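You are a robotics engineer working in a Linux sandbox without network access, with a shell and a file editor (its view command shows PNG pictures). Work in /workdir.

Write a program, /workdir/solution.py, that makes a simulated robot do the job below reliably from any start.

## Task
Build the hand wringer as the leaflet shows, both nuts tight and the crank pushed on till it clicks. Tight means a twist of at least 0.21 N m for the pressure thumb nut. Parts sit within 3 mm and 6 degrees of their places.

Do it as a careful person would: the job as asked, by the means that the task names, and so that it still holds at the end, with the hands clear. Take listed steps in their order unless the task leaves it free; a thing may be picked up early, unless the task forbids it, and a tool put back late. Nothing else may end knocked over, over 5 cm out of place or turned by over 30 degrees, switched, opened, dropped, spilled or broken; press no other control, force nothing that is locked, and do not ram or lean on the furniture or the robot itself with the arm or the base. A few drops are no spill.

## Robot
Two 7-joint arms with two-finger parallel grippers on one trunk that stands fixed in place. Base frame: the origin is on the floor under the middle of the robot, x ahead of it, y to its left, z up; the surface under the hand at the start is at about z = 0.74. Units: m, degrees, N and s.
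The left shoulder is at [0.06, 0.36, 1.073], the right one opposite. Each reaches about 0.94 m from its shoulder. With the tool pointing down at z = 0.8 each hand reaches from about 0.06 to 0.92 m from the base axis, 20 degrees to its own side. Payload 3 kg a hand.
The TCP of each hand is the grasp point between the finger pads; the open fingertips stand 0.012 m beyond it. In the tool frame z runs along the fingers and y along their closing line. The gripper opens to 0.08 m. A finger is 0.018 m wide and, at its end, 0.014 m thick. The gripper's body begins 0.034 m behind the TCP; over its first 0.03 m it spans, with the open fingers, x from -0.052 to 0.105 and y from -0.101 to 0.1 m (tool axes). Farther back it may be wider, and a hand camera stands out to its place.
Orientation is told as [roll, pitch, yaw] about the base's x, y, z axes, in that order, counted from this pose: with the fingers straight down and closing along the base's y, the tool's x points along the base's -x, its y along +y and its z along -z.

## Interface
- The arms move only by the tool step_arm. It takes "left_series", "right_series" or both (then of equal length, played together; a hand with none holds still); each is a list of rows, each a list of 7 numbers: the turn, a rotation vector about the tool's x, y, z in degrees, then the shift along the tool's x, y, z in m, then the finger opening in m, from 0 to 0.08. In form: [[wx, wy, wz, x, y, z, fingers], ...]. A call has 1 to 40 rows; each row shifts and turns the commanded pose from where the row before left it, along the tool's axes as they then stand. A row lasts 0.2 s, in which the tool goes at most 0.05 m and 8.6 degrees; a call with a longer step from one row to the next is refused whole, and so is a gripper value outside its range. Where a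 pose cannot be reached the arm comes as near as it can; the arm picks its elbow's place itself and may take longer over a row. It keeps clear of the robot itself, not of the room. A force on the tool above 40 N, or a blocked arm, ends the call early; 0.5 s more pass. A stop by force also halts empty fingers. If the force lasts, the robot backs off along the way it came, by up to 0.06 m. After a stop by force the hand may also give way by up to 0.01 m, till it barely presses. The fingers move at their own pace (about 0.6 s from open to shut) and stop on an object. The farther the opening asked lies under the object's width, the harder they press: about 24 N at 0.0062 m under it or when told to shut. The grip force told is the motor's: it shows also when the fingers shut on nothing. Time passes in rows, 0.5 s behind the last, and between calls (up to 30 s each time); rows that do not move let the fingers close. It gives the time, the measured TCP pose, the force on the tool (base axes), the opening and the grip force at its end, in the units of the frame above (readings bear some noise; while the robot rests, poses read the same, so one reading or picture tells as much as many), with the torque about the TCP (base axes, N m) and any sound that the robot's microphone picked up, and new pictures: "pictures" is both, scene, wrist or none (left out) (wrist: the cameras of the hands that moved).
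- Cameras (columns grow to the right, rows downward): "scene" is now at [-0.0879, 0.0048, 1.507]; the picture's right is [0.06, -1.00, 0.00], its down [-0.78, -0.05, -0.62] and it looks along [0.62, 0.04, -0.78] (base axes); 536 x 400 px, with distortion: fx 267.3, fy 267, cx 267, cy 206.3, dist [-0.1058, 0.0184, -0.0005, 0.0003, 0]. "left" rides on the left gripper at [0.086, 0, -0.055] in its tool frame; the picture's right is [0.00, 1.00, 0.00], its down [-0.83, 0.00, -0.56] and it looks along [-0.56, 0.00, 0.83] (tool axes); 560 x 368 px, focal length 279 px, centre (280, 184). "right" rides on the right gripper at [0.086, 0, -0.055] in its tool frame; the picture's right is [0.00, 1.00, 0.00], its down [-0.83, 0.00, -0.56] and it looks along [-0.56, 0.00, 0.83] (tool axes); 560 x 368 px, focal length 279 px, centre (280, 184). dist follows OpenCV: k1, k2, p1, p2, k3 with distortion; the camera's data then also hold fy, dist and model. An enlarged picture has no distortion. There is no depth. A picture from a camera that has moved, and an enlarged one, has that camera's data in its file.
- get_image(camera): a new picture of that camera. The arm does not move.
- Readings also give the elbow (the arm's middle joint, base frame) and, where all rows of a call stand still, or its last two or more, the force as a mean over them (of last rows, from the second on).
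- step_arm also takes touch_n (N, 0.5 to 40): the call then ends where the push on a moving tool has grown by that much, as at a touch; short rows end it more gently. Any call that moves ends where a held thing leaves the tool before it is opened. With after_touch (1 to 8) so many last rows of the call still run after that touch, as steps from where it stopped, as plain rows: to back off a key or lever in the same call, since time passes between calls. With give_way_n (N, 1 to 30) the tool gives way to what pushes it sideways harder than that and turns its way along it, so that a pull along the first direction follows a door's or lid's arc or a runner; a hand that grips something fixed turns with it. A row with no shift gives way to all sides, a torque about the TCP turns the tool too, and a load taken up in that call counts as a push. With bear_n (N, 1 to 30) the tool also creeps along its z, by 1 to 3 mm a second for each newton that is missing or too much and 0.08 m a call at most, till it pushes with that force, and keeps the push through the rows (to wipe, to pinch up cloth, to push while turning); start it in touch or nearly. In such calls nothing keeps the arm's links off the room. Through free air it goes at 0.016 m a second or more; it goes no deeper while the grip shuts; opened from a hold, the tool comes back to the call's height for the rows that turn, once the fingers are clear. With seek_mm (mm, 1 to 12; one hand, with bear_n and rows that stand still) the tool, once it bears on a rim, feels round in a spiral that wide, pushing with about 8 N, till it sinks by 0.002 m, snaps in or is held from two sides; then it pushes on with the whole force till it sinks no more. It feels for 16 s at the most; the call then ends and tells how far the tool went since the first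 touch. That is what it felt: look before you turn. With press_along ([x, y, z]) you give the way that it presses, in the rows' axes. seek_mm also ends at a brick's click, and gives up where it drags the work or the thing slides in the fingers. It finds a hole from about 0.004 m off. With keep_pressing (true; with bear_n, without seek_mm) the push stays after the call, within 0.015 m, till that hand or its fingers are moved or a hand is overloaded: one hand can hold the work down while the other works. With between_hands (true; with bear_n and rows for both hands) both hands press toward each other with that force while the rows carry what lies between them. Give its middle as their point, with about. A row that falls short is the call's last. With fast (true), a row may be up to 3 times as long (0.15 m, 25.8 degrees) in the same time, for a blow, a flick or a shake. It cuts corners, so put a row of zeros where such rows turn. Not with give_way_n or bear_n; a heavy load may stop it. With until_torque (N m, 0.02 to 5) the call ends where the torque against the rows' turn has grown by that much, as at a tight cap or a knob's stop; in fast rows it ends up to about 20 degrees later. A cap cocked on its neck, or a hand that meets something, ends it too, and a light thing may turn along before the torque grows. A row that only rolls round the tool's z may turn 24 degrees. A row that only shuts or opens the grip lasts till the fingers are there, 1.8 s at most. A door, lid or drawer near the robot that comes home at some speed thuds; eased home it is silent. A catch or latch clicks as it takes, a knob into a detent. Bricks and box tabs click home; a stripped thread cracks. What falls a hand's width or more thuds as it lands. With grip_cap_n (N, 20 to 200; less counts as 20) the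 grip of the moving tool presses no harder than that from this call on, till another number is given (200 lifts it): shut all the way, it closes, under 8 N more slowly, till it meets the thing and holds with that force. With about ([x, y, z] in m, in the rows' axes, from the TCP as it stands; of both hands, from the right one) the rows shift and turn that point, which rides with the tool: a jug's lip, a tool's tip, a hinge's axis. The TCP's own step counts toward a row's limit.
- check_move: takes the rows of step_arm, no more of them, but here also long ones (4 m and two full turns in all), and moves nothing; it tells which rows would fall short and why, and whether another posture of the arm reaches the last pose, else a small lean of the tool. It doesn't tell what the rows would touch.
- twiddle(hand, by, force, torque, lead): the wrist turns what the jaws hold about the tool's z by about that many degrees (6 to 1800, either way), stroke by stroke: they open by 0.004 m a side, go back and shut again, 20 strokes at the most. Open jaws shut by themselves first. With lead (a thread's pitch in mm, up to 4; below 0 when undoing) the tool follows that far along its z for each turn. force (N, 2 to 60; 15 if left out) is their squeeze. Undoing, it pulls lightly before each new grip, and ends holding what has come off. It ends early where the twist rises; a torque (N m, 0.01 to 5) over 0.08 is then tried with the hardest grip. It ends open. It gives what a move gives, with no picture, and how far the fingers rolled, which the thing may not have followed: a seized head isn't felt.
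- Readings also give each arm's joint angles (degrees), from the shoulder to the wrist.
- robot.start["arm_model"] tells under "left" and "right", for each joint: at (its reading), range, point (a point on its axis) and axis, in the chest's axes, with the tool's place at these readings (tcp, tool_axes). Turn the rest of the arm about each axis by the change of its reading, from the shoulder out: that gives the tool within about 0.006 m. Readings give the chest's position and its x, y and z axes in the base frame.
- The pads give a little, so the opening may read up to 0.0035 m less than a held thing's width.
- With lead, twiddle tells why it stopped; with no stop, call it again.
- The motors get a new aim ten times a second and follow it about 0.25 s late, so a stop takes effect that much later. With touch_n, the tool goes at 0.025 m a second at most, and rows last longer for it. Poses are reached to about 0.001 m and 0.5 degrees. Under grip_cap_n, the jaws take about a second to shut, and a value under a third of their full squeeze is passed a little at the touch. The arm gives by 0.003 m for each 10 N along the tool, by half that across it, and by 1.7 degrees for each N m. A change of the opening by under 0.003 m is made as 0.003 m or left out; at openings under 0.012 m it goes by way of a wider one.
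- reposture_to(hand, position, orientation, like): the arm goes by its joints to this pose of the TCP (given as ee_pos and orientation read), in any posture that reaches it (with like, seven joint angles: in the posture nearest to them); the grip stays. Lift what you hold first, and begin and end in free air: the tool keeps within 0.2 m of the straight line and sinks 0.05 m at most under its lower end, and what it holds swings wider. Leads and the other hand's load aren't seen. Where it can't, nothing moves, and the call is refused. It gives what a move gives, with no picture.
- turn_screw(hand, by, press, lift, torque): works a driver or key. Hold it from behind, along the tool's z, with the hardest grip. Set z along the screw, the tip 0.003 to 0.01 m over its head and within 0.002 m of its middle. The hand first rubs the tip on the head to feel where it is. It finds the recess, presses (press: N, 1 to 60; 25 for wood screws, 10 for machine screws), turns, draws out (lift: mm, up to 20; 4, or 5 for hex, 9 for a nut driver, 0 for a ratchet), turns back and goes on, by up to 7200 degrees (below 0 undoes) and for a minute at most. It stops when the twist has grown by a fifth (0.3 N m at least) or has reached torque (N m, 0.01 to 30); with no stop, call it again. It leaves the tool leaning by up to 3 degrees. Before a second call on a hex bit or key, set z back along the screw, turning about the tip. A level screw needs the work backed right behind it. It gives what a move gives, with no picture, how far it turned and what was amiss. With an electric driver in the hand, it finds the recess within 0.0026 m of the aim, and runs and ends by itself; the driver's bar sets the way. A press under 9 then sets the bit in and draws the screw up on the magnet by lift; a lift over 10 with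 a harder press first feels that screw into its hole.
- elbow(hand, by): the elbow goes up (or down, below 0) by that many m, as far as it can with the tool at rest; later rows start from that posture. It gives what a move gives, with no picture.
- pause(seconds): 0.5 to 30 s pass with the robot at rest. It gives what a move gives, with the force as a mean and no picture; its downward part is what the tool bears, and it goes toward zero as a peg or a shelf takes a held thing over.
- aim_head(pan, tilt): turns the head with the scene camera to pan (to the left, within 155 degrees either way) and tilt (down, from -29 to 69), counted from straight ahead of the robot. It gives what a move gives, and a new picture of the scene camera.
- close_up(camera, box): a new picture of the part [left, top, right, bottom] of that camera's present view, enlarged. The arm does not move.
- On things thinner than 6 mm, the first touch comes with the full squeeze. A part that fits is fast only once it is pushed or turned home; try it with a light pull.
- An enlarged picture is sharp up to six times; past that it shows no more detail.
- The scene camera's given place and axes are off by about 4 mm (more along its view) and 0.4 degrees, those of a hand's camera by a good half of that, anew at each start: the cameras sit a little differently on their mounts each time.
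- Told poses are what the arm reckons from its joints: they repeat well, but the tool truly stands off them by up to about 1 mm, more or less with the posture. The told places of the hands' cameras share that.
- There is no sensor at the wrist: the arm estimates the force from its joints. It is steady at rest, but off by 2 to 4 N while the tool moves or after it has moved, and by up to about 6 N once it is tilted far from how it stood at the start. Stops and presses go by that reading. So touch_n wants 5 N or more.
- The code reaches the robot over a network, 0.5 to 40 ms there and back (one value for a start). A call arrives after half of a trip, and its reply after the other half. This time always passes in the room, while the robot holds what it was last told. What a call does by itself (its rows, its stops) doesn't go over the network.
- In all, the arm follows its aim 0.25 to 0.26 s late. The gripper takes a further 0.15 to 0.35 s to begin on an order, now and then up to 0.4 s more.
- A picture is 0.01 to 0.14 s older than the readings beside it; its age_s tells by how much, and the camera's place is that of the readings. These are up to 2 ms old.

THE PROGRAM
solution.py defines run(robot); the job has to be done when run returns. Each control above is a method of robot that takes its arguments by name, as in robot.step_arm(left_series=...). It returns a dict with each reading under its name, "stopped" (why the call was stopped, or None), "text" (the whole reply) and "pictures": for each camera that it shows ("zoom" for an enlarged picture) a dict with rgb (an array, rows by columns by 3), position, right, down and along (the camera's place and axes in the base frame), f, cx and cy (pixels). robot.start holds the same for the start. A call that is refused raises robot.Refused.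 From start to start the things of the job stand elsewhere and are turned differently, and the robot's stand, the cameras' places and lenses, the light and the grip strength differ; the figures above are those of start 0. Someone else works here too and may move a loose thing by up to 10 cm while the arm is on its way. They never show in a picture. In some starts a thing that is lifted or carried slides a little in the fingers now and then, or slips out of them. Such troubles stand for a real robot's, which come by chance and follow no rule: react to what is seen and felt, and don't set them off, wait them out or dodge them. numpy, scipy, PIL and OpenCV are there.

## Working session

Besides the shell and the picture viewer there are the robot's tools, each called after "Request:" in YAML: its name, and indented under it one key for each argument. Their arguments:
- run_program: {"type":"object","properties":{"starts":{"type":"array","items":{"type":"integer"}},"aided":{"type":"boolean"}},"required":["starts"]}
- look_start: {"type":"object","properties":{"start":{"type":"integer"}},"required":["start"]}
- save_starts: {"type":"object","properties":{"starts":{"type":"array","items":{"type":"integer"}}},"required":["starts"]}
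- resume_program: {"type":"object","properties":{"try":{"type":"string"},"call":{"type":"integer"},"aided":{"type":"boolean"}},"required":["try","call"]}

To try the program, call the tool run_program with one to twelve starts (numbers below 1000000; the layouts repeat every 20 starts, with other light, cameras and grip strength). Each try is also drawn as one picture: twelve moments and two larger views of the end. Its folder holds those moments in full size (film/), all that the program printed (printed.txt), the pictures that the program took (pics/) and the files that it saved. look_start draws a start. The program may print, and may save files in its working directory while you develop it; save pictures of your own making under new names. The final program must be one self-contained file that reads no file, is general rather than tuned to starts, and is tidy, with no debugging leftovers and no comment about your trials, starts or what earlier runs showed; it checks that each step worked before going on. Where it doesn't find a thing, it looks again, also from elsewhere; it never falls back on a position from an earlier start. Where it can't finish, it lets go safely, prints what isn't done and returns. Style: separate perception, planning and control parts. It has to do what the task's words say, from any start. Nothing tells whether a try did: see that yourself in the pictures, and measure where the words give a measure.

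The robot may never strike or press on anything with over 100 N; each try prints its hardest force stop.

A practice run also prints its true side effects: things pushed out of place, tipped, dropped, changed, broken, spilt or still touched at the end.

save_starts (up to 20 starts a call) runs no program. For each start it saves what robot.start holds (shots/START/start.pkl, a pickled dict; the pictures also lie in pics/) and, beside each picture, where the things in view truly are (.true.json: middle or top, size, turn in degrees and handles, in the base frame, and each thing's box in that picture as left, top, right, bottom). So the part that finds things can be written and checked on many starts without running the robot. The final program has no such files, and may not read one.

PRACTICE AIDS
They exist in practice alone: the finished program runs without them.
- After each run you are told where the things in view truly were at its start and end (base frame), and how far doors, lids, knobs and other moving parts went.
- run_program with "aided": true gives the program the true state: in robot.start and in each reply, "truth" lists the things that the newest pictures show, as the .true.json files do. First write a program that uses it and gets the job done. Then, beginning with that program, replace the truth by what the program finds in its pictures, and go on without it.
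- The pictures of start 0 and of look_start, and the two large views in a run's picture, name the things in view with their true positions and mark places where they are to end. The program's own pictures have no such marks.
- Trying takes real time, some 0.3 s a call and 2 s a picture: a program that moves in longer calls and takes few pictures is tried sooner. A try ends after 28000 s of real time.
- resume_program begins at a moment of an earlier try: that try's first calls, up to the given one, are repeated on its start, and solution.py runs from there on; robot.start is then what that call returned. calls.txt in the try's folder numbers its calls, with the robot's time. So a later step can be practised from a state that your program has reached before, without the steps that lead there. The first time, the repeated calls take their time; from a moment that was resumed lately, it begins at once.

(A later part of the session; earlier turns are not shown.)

```bash
cd /workdir && cat dev/kshow.py dev/lib.py; sed -n '/^\[49[0-9] /,/^\[51[0-9] /p' runs/014_start43/log.txt | cut -c1-170 | head -40; echo; sed -n '/^\[42[0-9] /,/^\[50[3-9] /p' runs/014_start42/log.txt | cut -c1-170 | head -80
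```

```text
# kshow.py run_dir k1 k2 ... -> /tmp/k.png ; overlays of the kept fits
exec(open('/workdir/dev/lib.py').read())
SH={s.name:s for s in list(KIT)+[LEAFLET]}
def kload(run,k):
    f=glob.glob(f'/workdir/runs/{run}/k{int(k):03d}_*')[0]; d=pickle.load(open(f,'rb'))
    d['views']=[View(cv2.imdecode(p['png'],1),p['lens'],p['camera'],[Solid(*b) for b in p['blinds']],p['tint']) for p in d['views']]
    if 'shape' in d: d['shape']=SH[d['shape']]
    d['others']=[Solid(*o) for o in d.get('others',[])]; d['name']=os.path.basename(f)[:-4]
    return d
if __name__=='__main__':
    ims=[]
    for a in sys.argv[2:]:
        k=a.rstrip('wpn'); d=kload(sys.argv[1],k); v=d['views'][-1 if 'w' in a else 0]
        im=overlay(v,[] if 'n' in a else [(d['shape'],d['prior' if 'p' in a else 'pose'])],zoom=1.4,crop=False,others=d['others'])
        cv2.putText(im,d['name']+a[len(k):],(5,18),0,0.6,(0,0,255),2); ims.append(im)
    sheet(ims,'/tmp/k.png')
import glob,pickle,sys,os,time
_src=''.join(open(f).read() for f in sorted(glob.glob('/workdir/src/*.py')))
open('/tmp/_sol.py','w').write(_src)
exec(compile(_src,'/tmp/_sol.py','exec'))
np.set_printoptions(precision=2,suppress=True,linewidth=170)
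R0_=np.diag([-1.,1,-1])
_al=unit(np.array([-0.562,0,0.827])); _M=shift([0.086,0,-0.055]); _M[:3,:3]=np.c_[Y,np.cross(_al,Y),_al]
def oldview(f,opening=0.08,mount=np.eye(4),tint=None):
    p=pickle.load(open(f,'rb')) if isinstance(f,str) else f
    cam=shift(p['position']); cam[:3,:3]=Rotation.from_matrix(np.c_[p['right'],p['down'],p['along']]).as_matrix()
    tool=cam@inverse(_M)
    rgb=p['rgb'].astype(np.float32)
    v=View(rgb,(p['f'],p['cx'],p['cy']),cam@mount,[s.placed(tool) for s in fingers(opening)],wood_tint(rgb) if tint is None else tint)
    v.tool=tool; v.truth=p.get('truth'); v.nominal=cam; v.raw=p
    return v
def overlay(view,items,zoom=2,crop=True,others=(),rot=True,pad=25,maxw=800):
    allp=[view.project(visible_outline(view,s,p,others)[0]) for s,p in items]
    a=np.vstack(allp) if allp else np.zeros((0,2))
    lo,hi=np.array([0,0]),view.extent
    if crop and len(a): lo=np.clip(a.min(0)-pad,0,None).astype(int); hi=np.minimum(a.max(0)+pad,view.extent).astype(int)
    zoom=min(zoom,maxw/max(hi-lo))
    im=cv2.resize((255*(view.rgb[lo[1]:hi[1],lo[0]:hi[0],::-1]/255)**0.75).clip(0,255).astype(np.uint8),None,fx=zoom,fy=zoom,interpolation=cv2.INTER_CUBIC)
    for u in (a-lo+0.5)*zoom-0.5: cv2.circle(im,tuple(np.round(u*16).astype(int)),14,(255,255,0),-1,cv2.LINE_AA,4)
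    return np.ascontiguousarray(im[::-1,::-1]) if rot else im
def sheet(ims,out,width=1600):
    rows=[[]]
    for i in ims:
        if sum(j.shape[1] for j in rows[-1])+i.shape[1]>width and rows[-1]: rows.append([])
        rows[-1].append(i)
    W=max(sum(j.shape[1] for j in r) for r in rows)
    S=np.zeros((sum(max(j.shape[0] for j in r) for r in rows),W,3),np.uint8);y=0
    for r in rows:
        x=0
        for j in r: S[y:y+j.shape[0],x:x+j.shape[1]]=j;x+=j.shape[1]
        y+=max(j.shape[0] for j in r)
    cv2.imwrite(out,S)
def mmdeg(d): return np.r_[d[:3]*1e3,np.degrees(d[3:])]
NAMES={'wringer bed':BED,'lower bearing block':LOWER,'middle bearing block':MIDDLE,'top bearing block':UPPER,'rubber buffer':BUFFER,'drip tray':TRAY,'cream drive roller':DRIVE_ROLLER,'red top roller':TOP_ROLLER,'top bar':BAR,'pressure thumb nut':NUT,'crank':CRANK}
WANT={BED:1,LOWER:2,MIDDLE:2,UPPER:2,BUFFER:2,TRAY:1,DRIVE_ROLLER:1,TOP_ROLLER:1,BAR:1,NUT:2,CRANK:1}
def truth_of(s):
    import json
    out=[]
    for f in glob.glob(f'/workdir/shots/{s%20}/pics/*.true.json'):
        d=json.load(open(f))
        for t in (d if isinstance(d,list) else d.get('things',d)):
            if t['name'] in NAMES and not any(o['name']==t['name'] and o['centre']==t['centre'] for o in out): out.append(t)
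    return out
def centre_of(t):
    p=apply(t.pose,t.shape.points); 
    if t.shape is BED: return t.pose[:3,3]+[0,0,.075]
    return apply(t.pose,(t.shape.points.min(0)+t.shape.points.max(0))/2)
def loadview(f):
    p=pickle.load(open(f,'rb'))
    v=View(cv2.imdecode(p['png'],1),p['lens'],p['camera'],[Solid(*b) for b in p['blinds']],p['tint']); v.raw=p
    return v
[494 t621 c66]   k130 recognise topba -> topba q=1.13 [534.61 430.83 754.43] d [-0.18 -0.06 -0.47 -0.11  0.03 -0.02] flat
[495 t621 c66] WAY advance left pick [0.53 0.45 0.76] yaw -90 lean 10 open 0.074 w 0.054 cost 0.7 end [0.54 0.11 0.88] yaw -80 lean 10 open 0.074 cost 0.7
[498 t623 c66]   k131 confirm topba s=0.84 n=282 [ 0.15  0.22  0.51 -0.04  0.01 -0.04]
[499 t626 c66]   creep free [ 0.07 -0.37 -0.68 -0.05  0.26 -0.21] F [ 0.3  1.5 -1.4] w 0.0739
[500 t627 c66]   creep free [ 0.28 -0.07  0.52 -0.05 -0.14  0.13] F [0.1 1.6 0.3] w 0.0739
[504 t631 c67]   k132 measure_hold topba s=0.77 n=138 [ 0.15  0.42 -0.05  0.04 -0.11  0.15]
[504 t631 c67]     held [ 0.14  0.42  0.06  0.04 -0.02  0.15]
[507 t635 c67]   k133 measure_hold topba s=0.87 n=136 [-0.16 -0.12  0.17  0.08  0.12  0.12]
[507 t635 c67]     held [0.03 0.3  0.06 0.12 0.02 0.27]
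[507 t635 c67]   k134 find_bed bedbe s=0.00 n=0 [0. 0. 0. 0. 0. 0.]
[507 t635 c67]   k135 find_bed bedbe s=0.25 n=79 [ 0.12  0.03 -0.03 -0.    0.    0.22]
[507 t635 c68]   k136 find_bed bedbe s=0.26 n=74 [ 0.34 -2.38  0.18  0.01  0.   -0.22]
[507 t635 c68]   k137 find_bed bedbe s=0.20 n=79 [ 0.11 -0.21  0.1   0.   -0.01  0.09]
[507 t635 c68] TROUBLE in advance : the bed does not show under the hand
[507 t635 c68] recover topba
[510 t642 c68]   creep free [ 0.7   0.74  0.35  0.12 -0.07  0.06] F [-1.2  1.7 -3.9] w 0.0538

[421 t528 c43]   k120 recognise topba -> topba q=1.16 [735.32 329.46 754.65] d [ 0.66 -0.18 -0.25 -0.21 -0.01  0.16] flat
[422 t528 c43] WAY advance left pick [0.74 0.35 0.76] yaw -90 lean 10 open 0.074 w 0.054 cost 0.7 end [0.67 0.04 0.88] yaw -6 lean 10 open 0.074 cost 0.8
[425 t531 c43]   k121 confirm topba s=0.86 n=280 [-0.27  0.55  0.13 -0.08  0.01 -0.09]
[426 t533 c43]   creep free [ 0.4   0.45  0.13  0.09 -0.01 -0.25] F [-0.9 -0.3  1.8] w 0.0739
[427 t535 c43]   creep free [-0.4   0.05 -0.07  0.09  0.09  0.27] F [ 0.3 -0.1  1.2] w 0.0739
[431 t538 c43]   k122 measure_hold topba s=0.80 n=129 [ 0.54  0.22 -0.71 -0.06 -0.01  0.08]
[431 t538 c43]     held [ 0.19  0.22 -0.05 -0.06 -0.    0.08]
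[434 t543 c43]   k123 measure_hold topba s=0.91 n=127 [-0.04 -0.02 -0.51  0.15  0.27  0.05]
[434 t543 c43]     held [-0.17  0.21 -0.2   0.09  0.04  0.13]
[434 t543 c43]   k124 find_bed bedbe s=0.00 n=0 [0. 0. 0. 0. 0. 0.]
[434 t543 c44]   k125 find_bed bedbe s=0.22 n=65 [ 1.61 -3.17  0.3   0.02  0.02  1.57]
[434 t543 c44]   k126 find_bed bedbe s=0.07 n=23 [ 0.12 -1.03 -0.03 -0.    0.   -0.25]
[434 t543 c44]   k127 find_bed bedbe s=0.00 n=0 [0. 0. 0. 0. 0. 0.]
[434 t543 c44] TROUBLE in advance : the bed does not show under the hand
[434 t543 c44] recover topba
[437 t551 c44]   creep free [-0.43 -0.51 -0.92  0.04  0.2  -0.14] F [-0.5 -1.2 -0.8] w 0.0538
[438 t552 c44]   creep free [-0.03 -0.01  1.58 -0.06  0.1  -0.16] F [-1.9 -0.7  2.7] w 0.0538
[447 t565 c44]   k128 recognise topba -> topba q=1.16 [734.51 330.07 754.66] d [-0.43  0.08 -0.21  0.13 -0.1   0.03] flat
[448 t565 c44] WAY advance left pick [0.73 0.35 0.76] yaw -90 lean 10 open 0.074 w 0.054 cost 0.7 end [0.67 0.04 0.88] yaw -6 lean 10 open 0.074 cost 0.8
[451 t568 c45]   k129 confirm topba s=0.85 n=259 [ 0.07  0.24  0.08 -0.05  0.06 -0.08]
[452 t570 c45]   creep free [ 0.37  0.25  0.35 -0.03 -0.07  0.16] F [ 0.2 -0.1  1.9] w 0.0739
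[453 t571 c45]   creep free [ 0.09 -0.05  0.35  0.27 -0.17 -0.15] F [ 0.8 -1.   1.7] w 0.0739
[457 t575 c45]   k130 measure_hold topba s=0.78 n=127 [ 0.52  0.26 -0.48  0.04  0.06 -0.09]
[457 t575 c45]     held [ 0.24  0.26  0.01  0.04  0.01 -0.09]
[460 t580 c45]   k131 measure_hold topba s=0.90 n=125 [-0.11  0.02 -0.35  0.19  0.31  0.03]
[460 t580 c45]     held [-0.12  0.29 -0.13  0.23  0.05 -0.06]
[460 t580 c45]   k132 find_bed bedbe s=0.00 n=0 [0. 0. 0. 0. 0. 0.]
[460 t580 c45]   k133 find_bed bedbe s=0.20 n=13 [ 3.32 -3.74  0.41  0.03  0.01 -2.06]
[460 t580 c46]   k134 find_bed bedbe s=0.25 n=36 [ 0.36 -0.88 -0.03  0.01 -0.   -0.62]
[460 t580 c46]   k135 find_bed bedbe s=0.05 n=21 [ 0.38 -1.2  -0.02  0.    0.   -0.41]
[460 t580 c46] TROUBLE in advance : the bed does not show under the hand
[460 t580 c46] recover topba
[463 t588 c46]   creep free [-0.03  0.15 -0.68 -0.05  0.25 -0.12] F [ 0.  -0.7 -1.6] w 0.0538
[464 t589 c46]   creep free [ 0.17  0.15  2.02  0.05 -0.14 -0.19] F [-0.9 -0.6  0.7] w 0.0538
[473 t601 c46]   k136 recognise topba -> topba q=1.16 [734.94 330.29 754.6 ] d [ 0.24 -0.17 -0.64  0.02  0.06  0.09] flat
[474 t601 c46] WAY advance left pick [0.74 0.35 0.76] yaw -90 lean 10 open 0.074 w 0.054 cost 0.7 end [0.67 0.04 0.88] yaw -6 lean 10 open 0.074 cost 0.8
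[477 t603 c46]   k137 confirm topba s=0.85 n=259 [-0.16  0.3   0.17 -0.07  0.06 -0.02]
[478 t606 c46]   creep free [ 0.04 -0.03  0.32 -0.04 -0.14 -0.03] F [0.1 0.4 2.5] w 0.0739
[479 t607 c46]   creep free [ 0.45  0.37  0.12 -0.04 -0.24 -0.05] F [-0.1 -0.8  2.2] w 0.0739
[483 t611 c47]   k138 measure_hold topba s=0.80 n=126 [ 0.41  0.18 -0.84 -0.04  0.    0.08]
[483 t611 c47]     held [ 0.04  0.18 -0.14 -0.04  0.    0.08]
[486 t616 c47]   k139 measure_hold topba s=0.92 n=128 [-0.02  0.   -0.52  0.14  0.29  0.04]
[486 t616 c47]     held [-0.32  0.19 -0.29  0.11  0.05  0.12]
[486 t616 c47]   k140 find_bed bedbe s=0.00 n=0 [0. 0. 0. 0. 0. 0.]
[486 t616 c47]   k141 find_bed bedbe s=0.32 n=31 [ 2.83 -2.33  0.26  0.01  0.03  1.78]
[486 t616 c48]   k142 find_bed bedbe s=0.61 n=17 [-3.87 -1.53 -0.65 -0.   -0.    0.03]
[486 t616 c48]   k143 find_bed bedbe s=0.03 n=20 [ 0.41 -1.13 -0.02  0.    0.   -0.46]
[489 t620 c48]   k144 measure_hold topba s=0.87 n=126 [ 0.41 -0.03 -0.47  0.12  0.2   0.03]
[489 t620 c48]     held [-0.28  0.17 -0.28  0.23  0.04  0.15]
[489 t620 c48]   k145 find_bed bedbe s=0.00 n=0 [0. 0. 0. 0. 0. 0.]
[489 t620 c48]   k146 find_bed bedbe s=0.00 n=0 [0. 0. 0. 0. 0. 0.]
[489 t620 c49]   k147 find_bed bedbe s=0.59 n=22 [-0.04 -3.62  0.14  0.   -0.   -1.83]
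[489 t620 c49]   k148 find_bed bedbe s=0.17 n=80 [ 1.8  -0.09  0.22 -0.01 -0.01  0.81]
[491 t626 c49]   creep TOUCH [-0.25  0.24 19.78  0.13 -0.13 -0.2 ] F [ 0.8  0.6 -0.6] w 0.0538
[491 t626 c49]   feed topba False to 5.0 at 24.8 off [ 0.27 -0.22 -0.04 -0.14  0.12 -0.2 ]
[491 t626 c49] MISS topba depth 24.8 lead 25
[495 t629 c49]   k149 measure_hold topba s=0.88 n=128 [ 0.43  0.03 -0.35  0.02  0.27 -0.03]
[495 t629 c49]     held [-0.22  0.21 -0.24  0.25  0.05  0.12]
[495 t629 c49]   k150 find_bed bedbe s=0.00 n=0 [0. 0. 0. 0. 0. 0.]
[495 t629 c49]   k151 find_bed bedbe s=0.62 n=25 [-4.53 -1.02 -0.74 -0.   -0.    0.19]
[495 t629 c50]   k152 find_bed bedbe s=0.53 n=20 [-0.82  0.33 -0.15  0.    0.   -0.03]
[495 t629 c50]   k153 find_bed bedbe s=0.04 n=21 [ 1.1   2.78 -0.04 -0.    0.    1.04]
[497 t636 c50]   creep TOUCH [ 0.35  0.96 13.94  0.02  0.09  0.17] F [0.6 0.1 0.9] w 0.0538
[498 t637 c50]   creep TOUCH [ 0.4  -1.   13.81  0.03 -0.2  -0.  ] F [0.2 0.4 0.5] w 0.0538
[498 t637 c50]   feed topba False to 5.0 at 18.9 off [-0.74  0.14 -0.04 -0.03  0.11  0.17]
[498 t637 c50] MISS topba depth 18.9 lead 25
[502 t640 c50]   k154 measure_hold topba s=0.41 n=128 [-0.86  0.52 -7.03 -0.06  6.29 -0.26]
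[502 t640 c50]   k155 measure_hold topba s=0.82 n=143 [ 0.53  0.03  4.68  0.36 13.73  0.05]
[502 t640 c50]   k156 measure_hold topba s=0.82 n=145 [ 0.    0.03  0.01  0.18  0.01 -0.01]
[502 t640 c50]     held [ 0.32  0.27  4.45  0.81 13.79  0.15]
[502 t640 c50]   k157 find_bed bedbe s=0.00 n=0 [0. 0. 0. 0. 0. 0.]
[502 t640 c51]   k158 find_bed bedbe s=0.00 n=0 [0. 0. 0. 0. 0. 0.]
[502 t640 c51]   k159 find_bed bedbe s=0.00 n=0 [-0.07  0.55 -0.02 -0.    0.    0.23]
[502 t640 c51]   k160 find_bed bedbe s=0.13 n=37 [-5.34 -2.51  0.09  0.01 -0.03 -0.82]
[502 t640 c51] TROUBLE in advance : the bed does not show under the hand
[502 t640 c51] recover topba
[505 t648 c51]   creep free [ 0.46 -0.19 -0.31 -0.11 -0.02 -0.06] F [ 0.8  1.1 -2.8] w 0.0538
```

```bash
cd /workdir && cat src/10_models.py
```

```text
# ---------------------------------------------------------------- models (tables in mm)

TABLE_Z = 0.74
BOARD_THICKNESS = 9 * MM
BED_TOP = 20
ROD_X, ROD_Y, TALL_ROD, SHORT_ROD = 98, 18, 149, 136
HOLE = 4.6
DRIVE_AXIS = 57.5
CRANK_THROW = 43
HUB = at_mm(y=-CRANK_THROW)
THREAD_PITCH = 1.25

# Colours are (log r/g, log g/b, log brightness) relative to the wood: mean, then spread.
WOOD = ((0.0, 0.0, 0.0), (0.04, 0.065, 0.35))
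BLUE = ((-0.5, -0.58, -0.5), (0.17, 0.14, 0.5))
GREEN = ((-0.65, 0.11, -0.75), (0.25, 0.14, 0.6))
GREY = ((-0.08, -0.16, -0.4), (0.07, 0.08, 0.5))
TAN = ((0.07, 0.14, -0.1), (0.07, 0.1, 0.45))
BROWN = ((0.37, 0.06, -0.9), (0.15, 0.15, 0.5))
BLACK = ((-0.09, -0.19, -1.45), (0.1, 0.11, 0.45))
BRASS = ((0.2, 0.95, -0.7), (0.13, 0.3, 0.7))
RED = ((0.8, 0.08, -0.75), (0.2, 0.15, 0.5))
WHITE = ((-0.09, -0.17, 0.25), (0.06, 0.07, 0.3))
CREAM = ((-0.08, -0.09, 0.2), (0.06, 0.06, 0.35))
ORANGE = ((0.34, 0.36, -0.4), (0.12, 0.17, 0.5))
PAPER = ((-0.07, -0.14, 0.1), (0.06, 0.07, 0.35))


def polyline(corners, spacing):
    """Points and tangents along the corners."""
    corners = np.array(corners, float)
    along = np.r_[0, np.cumsum(np.linalg.norm(np.diff(corners, axis=0), axis=1))]
    marks = steps(0, along[-1], spacing)
    points = np.stack([np.interp(marks, along, column) for column in corners.T], 1)
    return np.c_[(points[1:] + points[:-1]) / 2 * MM, unit(np.diff(points, axis=0))]


def arc(centre, first, second, radius, spacing, span=360):
    """Points and tangents on a circle that sets out from axis first toward axis second."""
    count = max(6, round(np.radians(span) * radius / spacing))
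    turns = np.radians(span) * (np.arange(count)[:, None] + 0.5) / count
    points = np.array(centre) + radius * (np.cos(turns) * first + np.sin(turns) * second)
    return np.c_[points * MM, np.cos(turns) * second - np.sin(turns) * first]


def box_edges(x, y, z, spacing):
    corners = grid(x, y, z)
    return [polyline([a, b], spacing) for a, b in itertools.combinations(corners, 2) if np.sum(a != b) == 1]


@dataclass(eq=False)
class Shape:
    """A kind of thing. Its first solid is the one that bears its colour."""
    name: str
    colour: tuple
    solids: list
    edges: list
    spacing: float
    rests: list = field(default_factory=lambda: [np.eye(4)])
    twins: list = field(default_factory=lambda: [np.eye(4), turn(Z, 180)])
    axis: np.ndarray = None
    stand: float = 0.0

    def __post_init__(self):
        self.edges = np.vstack(self.edges)
        self.points = np.vstack([solid.surface(max(6, 2 * self.spacing) * MM) for solid in self.solids])
        self.size = float(np.ptp(self.points, axis=0).max())
        self.hull = self.solids[0].surface(self.size / 3)

    def resting(self, rest, yaw, x, y, level):
        """The pose in which it lies on a level surface."""
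        pose = turn(Z, yaw) @ rest
        return moved_to(pose, [x, y, level + self.stand - apply(pose, self.points)[:, 2].min()])

    def outline(self, pose, eye):
        """Points and tangents of the edges that show from the eye."""
        seen_from = apply(inverse(pose), eye)
        edges = np.vstack([self.edges] + [s.flanks(seen_from, self.spacing * MM) for s in self.solids if s.round])
        for solid in self.solids:
            edges = edges[~solid.hides(edges[:, :3], seen_from)]
        return apply(pose, edges[:, :3]), edges[:, 3:] @ pose[:3, :3].T

    def nearest_twin(self, pose, reference):
        """Of the poses in which it looks the same, the one turned least from the reference."""
        poses = [pose @ twin for twin in self.twins]
        if self.axis is not None:
            poses = [p @ turn(self.axis, np.degrees(difference(inverse(p) @ reference, np.eye(4))[3:] @ self.axis))
                     for p in poses]
        return min(poses, key=lambda p: angle(p, reference))

    @cached_property
    def attitudes(self):
        """All the different ways of lying on the table: pairs of a rest and a yaw."""
        step = 12 if self.size < 0.1 else 5
        result = []
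        for rest in self.rests:
            span = next(yaw for yaw in (step, 180, 360) if self.looks_alike(turn(Z, yaw) @ rest, rest))
            result += [(rest, yaw) for yaw in range(0, span, step)]
        return result

    def equivalents(self, pose):
        """Poses in which it looks the same, a round thing spun in steps from where its y axis is level."""
        poses = [pose @ twin for twin in self.twins]
        if self.axis is None:
            return poses
        return [p @ turn(self.axis, heading(np.array([p[2, :3] @ np.cross(self.axis, Y), -p[2, 1]])) + spin)
                for p in poses for spin in range(0, 360, 15)]

    def upright(self, pose):
        return max(twin[2, 2] for twin in self.equivalents(pose)) > 0.8

    def looks_alike(self, pose, other, within=1.0):
        return angle(self.nearest_twin(pose, other), other) < within


FLIPS = [np.eye(4), turn(Z, 180), turn(X, 180), turn(Y, 180)]


def make_block(name, colour, thickness, height, grooves):
    """A block with x across its thickness; grooves lists its grooved faces (+1 top, -1 bottom)."""
    half, top, edges = thickness / 2, height / 2, []
    for face in (-1, 1):
        z, gap = face * top, 7.3 if face in grooves else 0
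        for side in (-1, 1):
            edges += [polyline([(-half, side * 27, z), (half, side * 27, z)], 1.5),
                      polyline([(face * half, side * 27, -top), (face * half, side * 27, top)], 1.5),
                      arc((0, side * ROD_Y, z), X, Y, HOLE, 1.2)]
            edges += [polyline([(x, side * gap, z), (x, side * 27, z)], 1.5) for x in (-half, half)]
            if gap:
                edges += [polyline([(-half, side * gap, z), (half, side * gap, z)], 3),
                          arc((side * half, 0, z), Y, -face * Z, 6, 1.5, 180)]
    either_way_up = len(grooves) != 1
    rests = [np.eye(4), turn(Y, 90), turn(X, 90)] + ([] if either_way_up else [turn(X, 180)])
    return Shape(name, colour, [box((-half, half), (-27, 27), (-top, top))], edges, 1.5, rests,
                 FLIPS if either_way_up else FLIPS[:2])


def make_roller(name, colour, long_end):
    """A roller along x, its longer shaft toward +x."""
    solids = [cylinder((-66, 0, 0), (66, 0, 0), 18)]
    edges = []
    for side, end in ((-1, 109), (1, long_end)):
        solids += [cylinder((side * 66, 0, 0), (side * 88, 0, 0), 8),
                   cylinder((side * 88, 0, 0), (side * (end - 0.5), 0, 0), 4.9)]
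        edges += [arc((side * x, 0, 0), Y, Z, r, 1.0) for x, r in ((67.8, 16.8), (88, 7.9), (end - 0.2, 4.2))]
    return Shape(name, colour, solids, edges, 3, twins=FLIPS[:2 if long_end == 109 else 1], axis=X)


def make_bed():
    """The bed, with its origin on the table under its middle and the tall rods at (+, +) and (-, -)."""
    slab = (-114.6, 114.6), (-49.6, 49.6), (4.8, 19.1)
    solids, edges = [box(*slab)], box_edges(*slab, 3)
    for x, y in grid((-ROD_X, ROD_X), (-ROD_Y, ROD_Y)):
        top, tip, taper = (TALL_ROD, 3, 1) if x * y > 0 else (SHORT_ROD, 2, 5)
        solids.append(cylinder((x, y, BED_TOP), (x, y, top - taper), 3.9))
        edges.append(arc((x, y, top + 0.2), X, Y, tip, 1.0))
    return Shape("bed", GREEN, solids, edges, 3, stand=4.8 * MM)


def make_tray():
    edges = []
    for side in (-1, 1):
        for inset, z in ((0.2, 7.3), (0.2, -4.5)):
            edges += [polyline([(-63, side * (28 - inset), z), (63, side * (28 - inset), z)], 3),
                      polyline([(side * (70 - inset), -21, z), (side * (70 - inset), 21, z)], 1.0)]
    return Shape("drip tray", WHITE, [box((-69.8, 69.8), (-27.8, 27.8), (-4.5, 7.3))], edges, 3, stand=3 * MM)


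def make_bar():
    slab = (-111.8, 111.8), (-26.9, 26.9), (-5.9, 5.9)
    holes = [arc(centre, X, Y, HOLE, 1.0) for centre in grid((-ROD_X, ROD_X), (-ROD_Y, ROD_Y), (-6, 6))]
    return Shape("top bar", GREEN, [box(*slab)], box_edges(*slab, 3) + holes, 3, twins=FLIPS)


def make_nut():
    """A knurled disc with a boss under it."""
    solids = [cylinder((0, 0, -3), (0, 0, 7), 14.9), cylinder((0, 0, -7), (0, 0, -3), 8)]
    edges = [arc((0, 0, z), X, Y, r, gap) for r, z, gap in
             ((4.3, 7, 0.5), (14.9, 7, 1), (14.9, -3, 1), (8, -7, 1), (4.3, -7, 0.5))]
    return Shape("thumb nut", BRASS, solids, edges, 1.0, [np.eye(4), turn(X, 90), turn(X, 180)], [np.eye(4)], Z)


def make_crank():
    """The crank, with its origin in the middle of the handle and the hub's mouth toward -x."""
    hub = -CRANK_THROW
    solids = [cylinder((-18.5, 0, 0), (18.5, 0, 0), 10.5), cylinder((-53.5, hub, 0), (-23.9, hub, 0), 10.4),
              box((-29.3, -23.9), (hub, 0), (-6.5, 6.5)), cylinder((-29.3, 0, 0), (-23.9, 0, 0), 8)]
    edges = [arc((x, y, 0), Y, Z, r, 1.2) for x, y, r in
             ((-53.5, hub, 10.4), (-53.5, hub, 5.4), (-23.9, hub, 10.4), (-29.3, 0, 8), (-18.5, 0, 10.5), (18.5, 0, 10.5))]
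    edges += [polyline([(x, hub + 9, z), (x, -6, z)], 1.5) for x, z in grid((-29.3, -23.9), (-6.5, 6.5))]
    return Shape("crank", ORANGE, solids, edges, 1.5, [np.eye(4), turn(X, 180)], [np.eye(4)])


def make_leaflet():
    """The leaning card, its origin at the middle of its foot; it faces -x."""
    lean, ranges = turn(Y, 32), ((0, 2), (-211, 211), (0, 322))
    edges = np.vstack(box_edges(*ranges, 5))
    edges = np.c_[apply(lean, edges[:, :3]), edges[:, 3:] @ lean[:3, :3].T]
    return Shape("leaflet", PAPER, [box(*ranges).placed(lean)], [edges], 5, twins=[np.eye(4)])


BED, TRAY, BAR, NUT, CRANK = make_bed(), make_tray(), make_bar(), make_nut(), make_crank()
LEAFLET = make_leaflet()
LOWER = make_block("lower bearing block", GREY, 17.8, 38, (1,))
MIDDLE = make_block("middle bearing block", TAN, 18, 36, (-1, 1))
UPPER = make_block("top bearing block", BROWN, 18, 18, (-1,))
BUFFER = make_block("rubber buffer", BLACK, 17.3, 12, ())
DRIVE_ROLLER = make_roller("cream drive roller", CREAM, 125)
TOP_ROLLER = make_roller("red top roller", RED, 109)
BLOCKS = (LOWER, MIDDLE, UPPER, BUFFER)
ROLLERS = (DRIVE_ROLLER, TOP_ROLLER)
KIT = {BED: 1, BAR: 1, TOP_ROLLER: 1, NUT: 2, CRANK: 1, UPPER: 2, BUFFER: 2, TRAY: 1, DRIVE_ROLLER: 1, MIDDLE: 2, LOWER: 2}

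# The hand in its tool frame.
HAND_BODY = [box((-21, 21), (-102, 102), (-52, -34)), box((-26, 30), (-104, 104), (-106, -52)),
             box((-52, -26), (-45, 45), (-94, -54)), box((72, 112), (-15, 15), (-88, -48)),
             box((30, 72), (-7, 7), (-100, -70)), box((-25, 25), (-95, 95), (-165, -106)),
             cylinder((0, 0, -165), (0, 0, -106), 45), cylinder((0, 0, -300), (0, 0, -165), 55)]
HAND_PROFILE = np.array([(112, -48), (21, -34), (-21, -34), (-52, -54)]) * MM


def fingers(opening):
    inner = opening / MM / 2
    return [box((-half, half), (side * (inner + near), side * (inner + far)), z) for side in (-1, 1)
            for half, near, far, z in ((9, 0, 14.5, (-6, 12)), (10, 3, 19, (-16, -6)), (11, 10, 26, (-34, -16)))]


@dataclass(eq=False)
class Thing:
    """One thing on the table, where it was last seen. It is fixed once it is in its place."""
    shape: Shape
    pose: np.ndarray
    quality: float = 0.0
    fixed: bool = False

    def solids(self):
        return [solid.placed(self.pose) for solid in self.shape.solids]

    def points(self):
        return apply(self.pose, self.shape.points)


def standing(bed):
    """The bed's pose with any measured tilt and height taken out."""
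    return shift([*bed[:2, 3], TABLE_Z]) @ turn(Z, heading(bed[:3, 0]))


def solids_of(things):
    return [solid for thing in things for solid in thing.solids()]


@dataclass(eq=False)
class Seat:
    """A part's place in the bed's frame. Along the way out, it is free from lead on and caught below catch."""
    shape: Shape
    pose: np.ndarray
    lead: float
    catch: float
    way_out: np.ndarray = field(default_factory=lambda: Z)
    part: Thing = None

    def poses(self, bed):
        if self.shape is CRANK:
            return [bed @ self.pose @ HUB @ turn(X, spin) @ inverse(HUB) for spin in (0, 180)]
        return self.shape.equivalents(bed @ self.pose)


def make_steps():
    """The seats in the leaflet's order, those of one kind together; the crank's end of the bed is +x."""
    def blocks(shape, bottom):
        height = shape.solids[0].half[2] / MM
        return [Seat(shape, at_mm(end * ROD_X, 0, bottom + height), (TALL_ROD - bottom) * MM,
                     (SHORT_ROD - 8 - bottom) * MM) for end in (-1, 1)]

    def long_part(shape, height, lead, catch):
        return [Seat(shape, at_mm(z=height), lead * MM, catch * MM)]

    nuts = [Seat(NUT, at_mm(end * ROD_X, end * ROD_Y, 143), 13 * MM, 10.5 * MM) for end in (-1, 1)]
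    crank = [Seat(CRANK, at_mm(108 + 53.5, CRANK_THROW, DRIVE_AXIS), 17 * MM, 10 * MM, X)]
    return [blocks(LOWER, BED_TOP), long_part(TRAY, BED_TOP + 7.5, 4, 2.5), long_part(DRIVE_ROLLER, DRIVE_AXIS, 9, 2.5),
            blocks(MIDDLE, 58), long_part(TOP_ROLLER, 94, 9, 2.5), blocks(UPPER, 94), blocks(BUFFER, 112),
            long_part(BAR, 130, TALL_ROD - 124, 5), nuts, crank]
```

```bash
cd /workdir && for s in 40 42 43 46 47; do echo "== $s"; grep -E "rubbu|held" runs/014_start$s/log.txt | grep -A1 -E "rubbu" | grep -E "MISS|feed|held|SEATED" | cut -c1-130 | sed -E 's/ t[0-9]+ c[0-9]+//; s/ +/ /g' | head -34; done | cut -c1-90 | head -150
```

```text
== 40
[63] held [-0.03 -0.05 -0.03 0.27 -0.04 -0.07]
[343] held [-0.91 -0.13 1.99 0.12 -0.96 -0.03]
[346] held [-1.68 -0.13 2.92 0.12 -1.72 -0.05]
[349] held [-1.6 -0.12 2.85 0.16 -1.71 -0.04]
[351] feed rubbu False to 16.0 at 37.7 off [ 0.04 -0.24 -0.01 0.25 0.14 0.16]
[351] MISS rubbu depth 37.7 lead 37
[355] held [-0.83 -0.14 2.16 0.11 -0.41 -0.11]
[357] feed rubbu False to 16.0 at 39.5 off [-0.26 -0.25 -0. 0.06 0.35 -0.01]
[357] MISS rubbu depth 39.5 lead 37
[361] held [-0.83 -0.13 2.15 0.1 -0.32 -0.13]
[364] feed rubbu False to 16.0 at 22.9 off [ 0.35 -1.52 -0. 0.05 0.24 -0.06]
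[364] MISS rubbu depth 22.9 lead 37
[368] held [-0.88 -0.14 2.2 0.1 -0.33 -0.11]
[370] feed rubbu False to 16.0 at 38.7 off [-0.17 1.06 0. -0.05 -0.25 -0.06]
[370] MISS rubbu depth 38.7 lead 37
[374] held [-0.75 -0.14 2.05 0.12 -0.1 -0.13]
[376] feed rubbu False to 16.0 at 38.9 off [-1.15 0.41 0. -0.22 0.26 0.01]
[376] MISS rubbu depth 38.9 lead 37
[380] held [-0.64 -0.13 1.89 0.13 -0.04 -0.11]
[382] feed rubbu False to 16.0 at 39.0 off [ 2.29 0.48 0.01 -0.36 -0.15 0.03]
[382] MISS rubbu depth 39.0 lead 37
[386] held [-0.63 -0.14 1.87 0.13 -0.04 -0.1 ]
[388] feed rubbu True to 16.0 at 16.0 off [-0.07 -3.11 0. -0.26 -0.15 0.07]
[390] feed rubbu True to -1.5 at 2.7 off [-0.29 -2.76 -0. 0.04 -0.05 -0.03]
[396] k115 SEATED rubbu end -1 s=0.87 [-0.12 -0.17 0.57 -0.12 1.62 0.06]
[412] held [ 0.01 -0.11 0.22 -0.17 -0.06 -0.06]
[415] held [ 0.01 -0.12 0.32 -0.35 -0.08 -0.09]
[418] held [ 0.04 -0.12 0.34 -0.39 -0.09 -0.08]
[420] feed rubbu True to 16.0 at 15.5 off [-0.32 -0.17 -0. -0.04 -0.25 -0.05]
[421] feed rubbu True to -1.5 at 0.7 off [-0.02 -0.23 -0. -0.04 -0.15 -0.06]
[427] k124 SEATED rubbu end 1 s=0.76 [ 0.57 -2.76 2.55 -0.55 -1.5 -0.02]
== 42
[63] held [ 0.14 0.05 0.11 0.64 -0.07 0.11]
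[357] held [-1.23 -0.09 2.11 -0.06 -0.97 -0.03]
[360] held [-1.69 -0.1 2.64 -0.17 -1.46 -0.01]
[363] held [-1.74 -0.09 2.66 -0.22 -1.49 -0. ]
[365] feed rubbu False to 16.0 at 38.4 off [ 0.23 -0.31 -0.01 -0.48 0.23 -0.05]
[365] MISS rubbu depth 38.4 lead 37
[369] held [-1.4 -0.09 2.45 -0.26 -0.84 0.01]
[371] feed rubbu False to 16.0 at 38.4 off [-0.06 -0.51 -0. -0.03 -0.01 0.2 ]
[371] MISS rubbu depth 38.4 lead 37
[375] held [-1.34 -0.07 2.42 -0.23 -0.68 0.02]
[377] feed rubbu True to 16.0 at 15.3 off [-0.44 1.67 0. 0.16 -0.02 -0.22]
[379] feed rubbu True to -1.5 at 2.0 off [-0.14 1.7 -0. -0.14 0.08 -0.22]
[385] k110 SEATED rubbu end 1 s=0.87 [ 0.58 0.2 1.09 0.22 1.39 -0.4 ]
[400] held [-0.37 0.22 -0.21 -0.14 -0.12 0.15]
[403] held [-0.44 0.22 -0.22 -0.15 -0.14 0.16]
[406] held [-0.42 0.23 -0.19 -0.21 -0.11 0.14]
[409] feed rubbu True to 16.0 at 16.2 off [-0.29 -0.17 0. -0.21 0.03 -0.23]
[410] feed rubbu True to -1.5 at 0.8 off [-0.08 -0.24 0. -0.21 0.03 -0.23]
[416] k119 SEATED rubbu end -1 s=0.91 [-0.9 0.16 0.05 -0. 1.41 0.37]
[431] held [ 0.19 0.22 -0.05 -0.06 -0. 0.08]
== 43
[63] held [ 0.09 0.4 0.25 0.17 -0.03 -0.08]
[134] held [ 0.05 0.3 0.04 0.54 -0. 0.26]
[428] held [-1.56 -0.16 2.62 0.03 -1.19 0.16]
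[431] held [-1.62 -0.14 2.72 0.06 -1.07 0.18]
[434] held [-1.72 -0.11 2.84 0.01 -1.16 0.11]
[436] feed rubbu False to 16.0 at 38.3 off [ 0.05 0.37 0.01 -0.25 -0.01 -0.1 ]
[436] MISS rubbu depth 38.3 lead 37
[440] held [-1.88 -0.12 3.21 0.12 -0.14 -0.05]
[443] feed rubbu False to 16.0 at 21.9 off [-0.47 -0.96 -0.01 0.24 -0.13 -0.44]
[443] MISS rubbu depth 21.9 lead 37
[447] held [-1.38 -0.14 2.64 0.25 0.11 -0.11]
[450] feed rubbu True to 16.0 at 18.9 off [-0.3 -1.64 0. -0.14 -0.33 -0.15]
[452] feed rubbu False to -1.5 at 2.6 off [-0.3 -1.64 0. -0.14 -0.23 -0.15]
[458] k120 SEATED rubbu end -1 s=0.78 [-0.45 0.51 0.31 -0.23 1.37 0.52]
[473] held [-0.13 -0.05 0.06 0.05 -0.09 -0.25]
[476] held [-0.16 -0.07 0.11 0.01 -0.1 -0.22]
[479] held [-0.14 -0.03 0.11 0.02 -0.11 -0.26]
[482] feed rubbu True to 16.0 at 16.4 off [-0. -0.19 0. -0.15 -0.22 -0.07]
[483] feed rubbu True to -1.5 at 0.4 off [-0.02 0.33 0. -0.15 -0.22 -0.07]
[489] k129 SEATED rubbu end 1 s=0.87 [ 0.23 0.48 0.24 -0.02 1.12 0.02]
[504] held [ 0.14 0.42 0.06 0.04 -0.02 0.15]
== 46
[63] held [ 0.62 0.13 -2.22 -0.44 0.65 0.05]
[412] held [-1.41 -0.03 2.41 -0. -1.12 0.03]
[415] held [-2.11 -0.02 3.08 0.06 -1.78 0.08]
[418] held [-2.13 -0.01 3.11 0.07 -1.83 0.06]
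[420] feed rubbu False to 16.0 at 38.2 off [ 0.24 -0.97 0. 0.13 -0.28 -0.18]
[420] MISS rubbu depth 38.2 lead 37
[424] held [-1.76 -0.03 2.83 0.07 -1.21 0.1 ]
[427] feed rubbu False to 16.0 at 22.5 off [-0.33 1.16 0. 0.23 0.12 -0.22]
[427] MISS rubbu depth 22.5 lead 37
[431] held [-1.72 -0.04 2.81 0.07 -1.16 0.12]
[433] feed rubbu True to 16.0 at 16.4 off [-0.39 2.11 -0.01 -0.25 -0.33 -0.29]
[435] feed rubbu True to -1.5 at 1.8 off [-0.31 1.91 -0. -0.05 -0.13 -0.29]
[441] k119 SEATED rubbu end 1 s=0.84 [-0.42 -0.16 0.25 0.04 2.09 -0.25]
[458] held [-1.05 -0.41 2.06 -0.13 -0.67 -0.52]
[461] held [-1.4 -0.47 2.41 -0.07 -0.83 -0.45]
[464] held [-1.37 -0.47 2.39 -0.07 -0.83 -0.45]
[466] feed rubbu False to 16.0 at 38.3 off [-0.52 -0.26 -0.01 0.03 -0.37 0.17]
[466] MISS rubbu depth 38.3 lead 37
[470] held [-1.21 -0.47 2.29 0.03 -0.53 -0.47]
[473] feed rubbu False to 16.0 at 22.3 off [ 0.19 -0.87 -0.01 0.25 0.02 0.17]
[473] MISS rubbu depth 22.3 lead 37
[477] held [-1.13 -0.45 2.2 0.01 -0.48 -0.46]
[480] feed rubbu True to 16.0 at 22.3 off [-0.27 -1.24 0. -0.04 0.04 -0.21]
[482] feed rubbu True to -1.5 at 1.8 off [-0.22 -1.34 0. -0.04 -0.26 -0.16]
[488] k132 SEATED rubbu end -1 s=0.90 [-0.9 0.91 -0.23 -0.39 1.39 0.37]
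[503] held [ 0.58 -0.4 0.26 -0.01 -0.05 -0.25]
== 47
[63] held [ 0.04 -0.18 -0.01 0.53 0. 0.12]
[425] held [-1.67 -0.06 2.75 0.01 -1.3 -0.27]
[428] held [-1.72 -0.06 2.8 -0.07 -1.2 -0.23]
[431] held [-1.7 -0.04 2.83 -0.12 -1.19 -0.24]
[433] feed rubbu False to 16.0 at 38.8 off [ 0.1 0.41 0. -0.18 -0.26 0.13]
[433] MISS rubbu depth 38.8 lead 37
[437] held [-3.23 -0.03 4.97 -0.15 -0.83 -0.18]
[439] feed rubbu True to 16.0 at 15.8 off [ 0.47 -0.33 -0.01 0.14 0.11 0.15]
[440] feed rubbu True to -1.5 at 0.4 off [ 0.39 -0.4 -0.01 0.14 0.01 0.15]
[446] k117 SEATED rubbu end -1 s=0.87 [-0.88 0.32 -0.25 0.01 1.5 0.21]
[461] held [-1.37 -0.07 2.17 -0.04 -1.32 -0.07]
[464] held [-1.86 -0.03 2.65 -0.17 -1.61 -0.12]
[467] held [-1.77 -0.03 2.59 -0.16 -1.6 -0.1 ]
[469] feed rubbu False to 16.0 at 38.0 off [ 0.36 0.14 0. -0.02 0.33 -0.41]
[469] MISS rubbu depth 38.0 lead 37
[473] held [-1.76 -0.03 2.54 -0.18 -1.59 -0.1 ]
[475] feed rubbu False to 16.0 at 38.0 off [ 0.05 0.47 -0.01 0.29 0.02 0.08]
[475] MISS rubbu depth 38.0 lead 37
[479] held [-3.74 -0.04 5.34 -0.17 -2.68 -0.09]
[481] feed rubbu True to 16.0 at 17.7 off [ 0.16 -0.83 -0.01 0.25 0.06 0.06]
[482] feed rubbu True to -1.5 at 0.4 off [ 0.3 -0.67 -0. 0.05 -0.04 0.07]
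[488] k130 SEATED rubbu end 1 s=0.85 [ 0.38 -3.21 2.15 -0.49 -0.18 0.12]
[505] held [-1.55 -0.02 2.52 -0.31 -1.38 0.02]
[508] held [-1.41 0. 2.38 -0.57 -1.17 -0.02]
[511] held [-1.55 -0. 2.55 -0.72 -1.36 0.01]
[513] feed rubbu False to 16.0 at 37.9 off [ 0.29 0.02 0. -0.16 0.09 0.43]
[513] MISS rubbu depth 37.9 lead 37
[517] held [-1.52 0. 2.51 -0.85 -1.35 -0.02]
[519] feed rubbu False to 16.0 at 37.8 off [-0.58 0.29 -0.01 0.23 -0.16 -0.17]
[519] MISS rubbu depth 37.8 lead 37
[523] held [-1.56 0.02 2.57 -0.9 -1.39 -0.02]
[526] feed rubbu False to 16.0 at 21.9 off [ 0.14 -1.33 0. -0.16 -0.04 0.26]
[526] MISS rubbu depth 21.9 lead 37
[530] held [-1.38 0.03 2.45 -0.95 -1.16 -0.18]
```

```bash
cd /workdir && grep -E "measure_hold rubbu|confirm rubbu" runs/014_start40/log.txt | cut -c1-120 | sed -E 's/ t[0-9]+ c[0-9]+//; s/ +/ /g' | head -20; grep -E "WAY" runs/014_start40/log.txt | sed -n '9,13p' | cut -c1-200
```

```text
[337] k096 confirm rubbu s=0.84 n=182 [ 0.69 -0.22 -1.76 -0.02 -0.65 0.09]
[343] k097 measure_hold rubbu s=0.89 n=142 [-3.38 -0.12 3.68 0.12 -2.45 -0.03]
[346] k098 measure_hold rubbu s=0.85 n=142 [-2.54 0.01 2.13 -0. -1.93 -0.01]
[349] k100 measure_hold rubbu s=0.84 n=142 [-1.66 0.01 1.11 0.04 -1.19 0.01]
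[355] k102 measure_hold rubbu s=0.83 n=144 [-1.36 -0. 0.87 -0.04 0.76 -0.08]
[361] k104 measure_hold rubbu s=0.83 n=144 [-2.18 0.02 1.62 -0.01 -0.37 -0.02]
[368] k106 measure_hold rubbu s=0.84 n=142 [-2.27 -0.01 1.7 0. -0.45 0.02]
[374] k108 measure_hold rubbu s=0.83 n=142 [-2.16 0.01 1.61 0.03 0.07 -0.02]
[380] k110 measure_hold rubbu s=0.84 n=142 [-2.37 0.02 1.73 0. -0.01 0.02]
[386] k112 measure_hold rubbu s=0.84 n=142 [-2.45 0. 1.87 0.01 -0.08 0.01]
[406] k117 confirm rubbu s=0.71 n=182 [-0.05 -0.39 0.39 -0.12 -0.02 -0.01]
[412] k118 measure_hold rubbu s=0.85 n=146 [-0.57 -0.11 0.6 -0.17 -0.39 -0.06]
[415] k119 measure_hold rubbu s=0.83 n=146 [-0.87 -0. 0.69 -0.18 -0.44 -0.03]
[418] k121 measure_hold rubbu s=0.85 n=146 [-0.78 0. 0.55 -0.04 -0.53 0.01]
[790] k160 confirm rubbu s=0.21 n=181 [ 2.05 -2.83 -0.51 -0.48 -0.66 0.32]
[914] k173 confirm rubbu s=0.21 n=183 [-4.2 2.37 0.25 0.01 0.1 -0.46]
[304 t375 c35] WAY advance left pick [0.45 0.4  0.77] yaw 0 lean 0 open 0.038 w 0.018 cost 0.2 end [0.48 0.18 0.85] yaw 13 lean 0 open 0.030 cost 0.3
[334 t415 c39] WAY advance right pick [ 0.44 -0.31  0.77] yaw 0 lean 3 open 0.037 w 0.017 cost 0.4 end [0.48 0.18 0.87] yaw 13 lean 0 open 0.037 cost 0.6
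[402 t498 c44] WAY advance right pick [0.39 0.27 0.76] yaw 105 lean 0 open 0.037 w 0.017 cost 0.5 end [ 0.52 -0.01  0.87] yaw 13 lean 0 open 0.029 cost 0.5
[784 t956 c151] NOWAY advance
[786 t964 c153] WAY relay left pick [ 0.28 -0.06  0.77] yaw -180 lean 61 open 0.037 w 0.017 cost 2.9 end [0.37 0.06 0.76] yaw 6 lean 25 open 0.037 cost 2.1
```

```bash
cd /workdir && python dev/kshow.py 014_start40 96 97 97p 118
```

```text
(no output)
```

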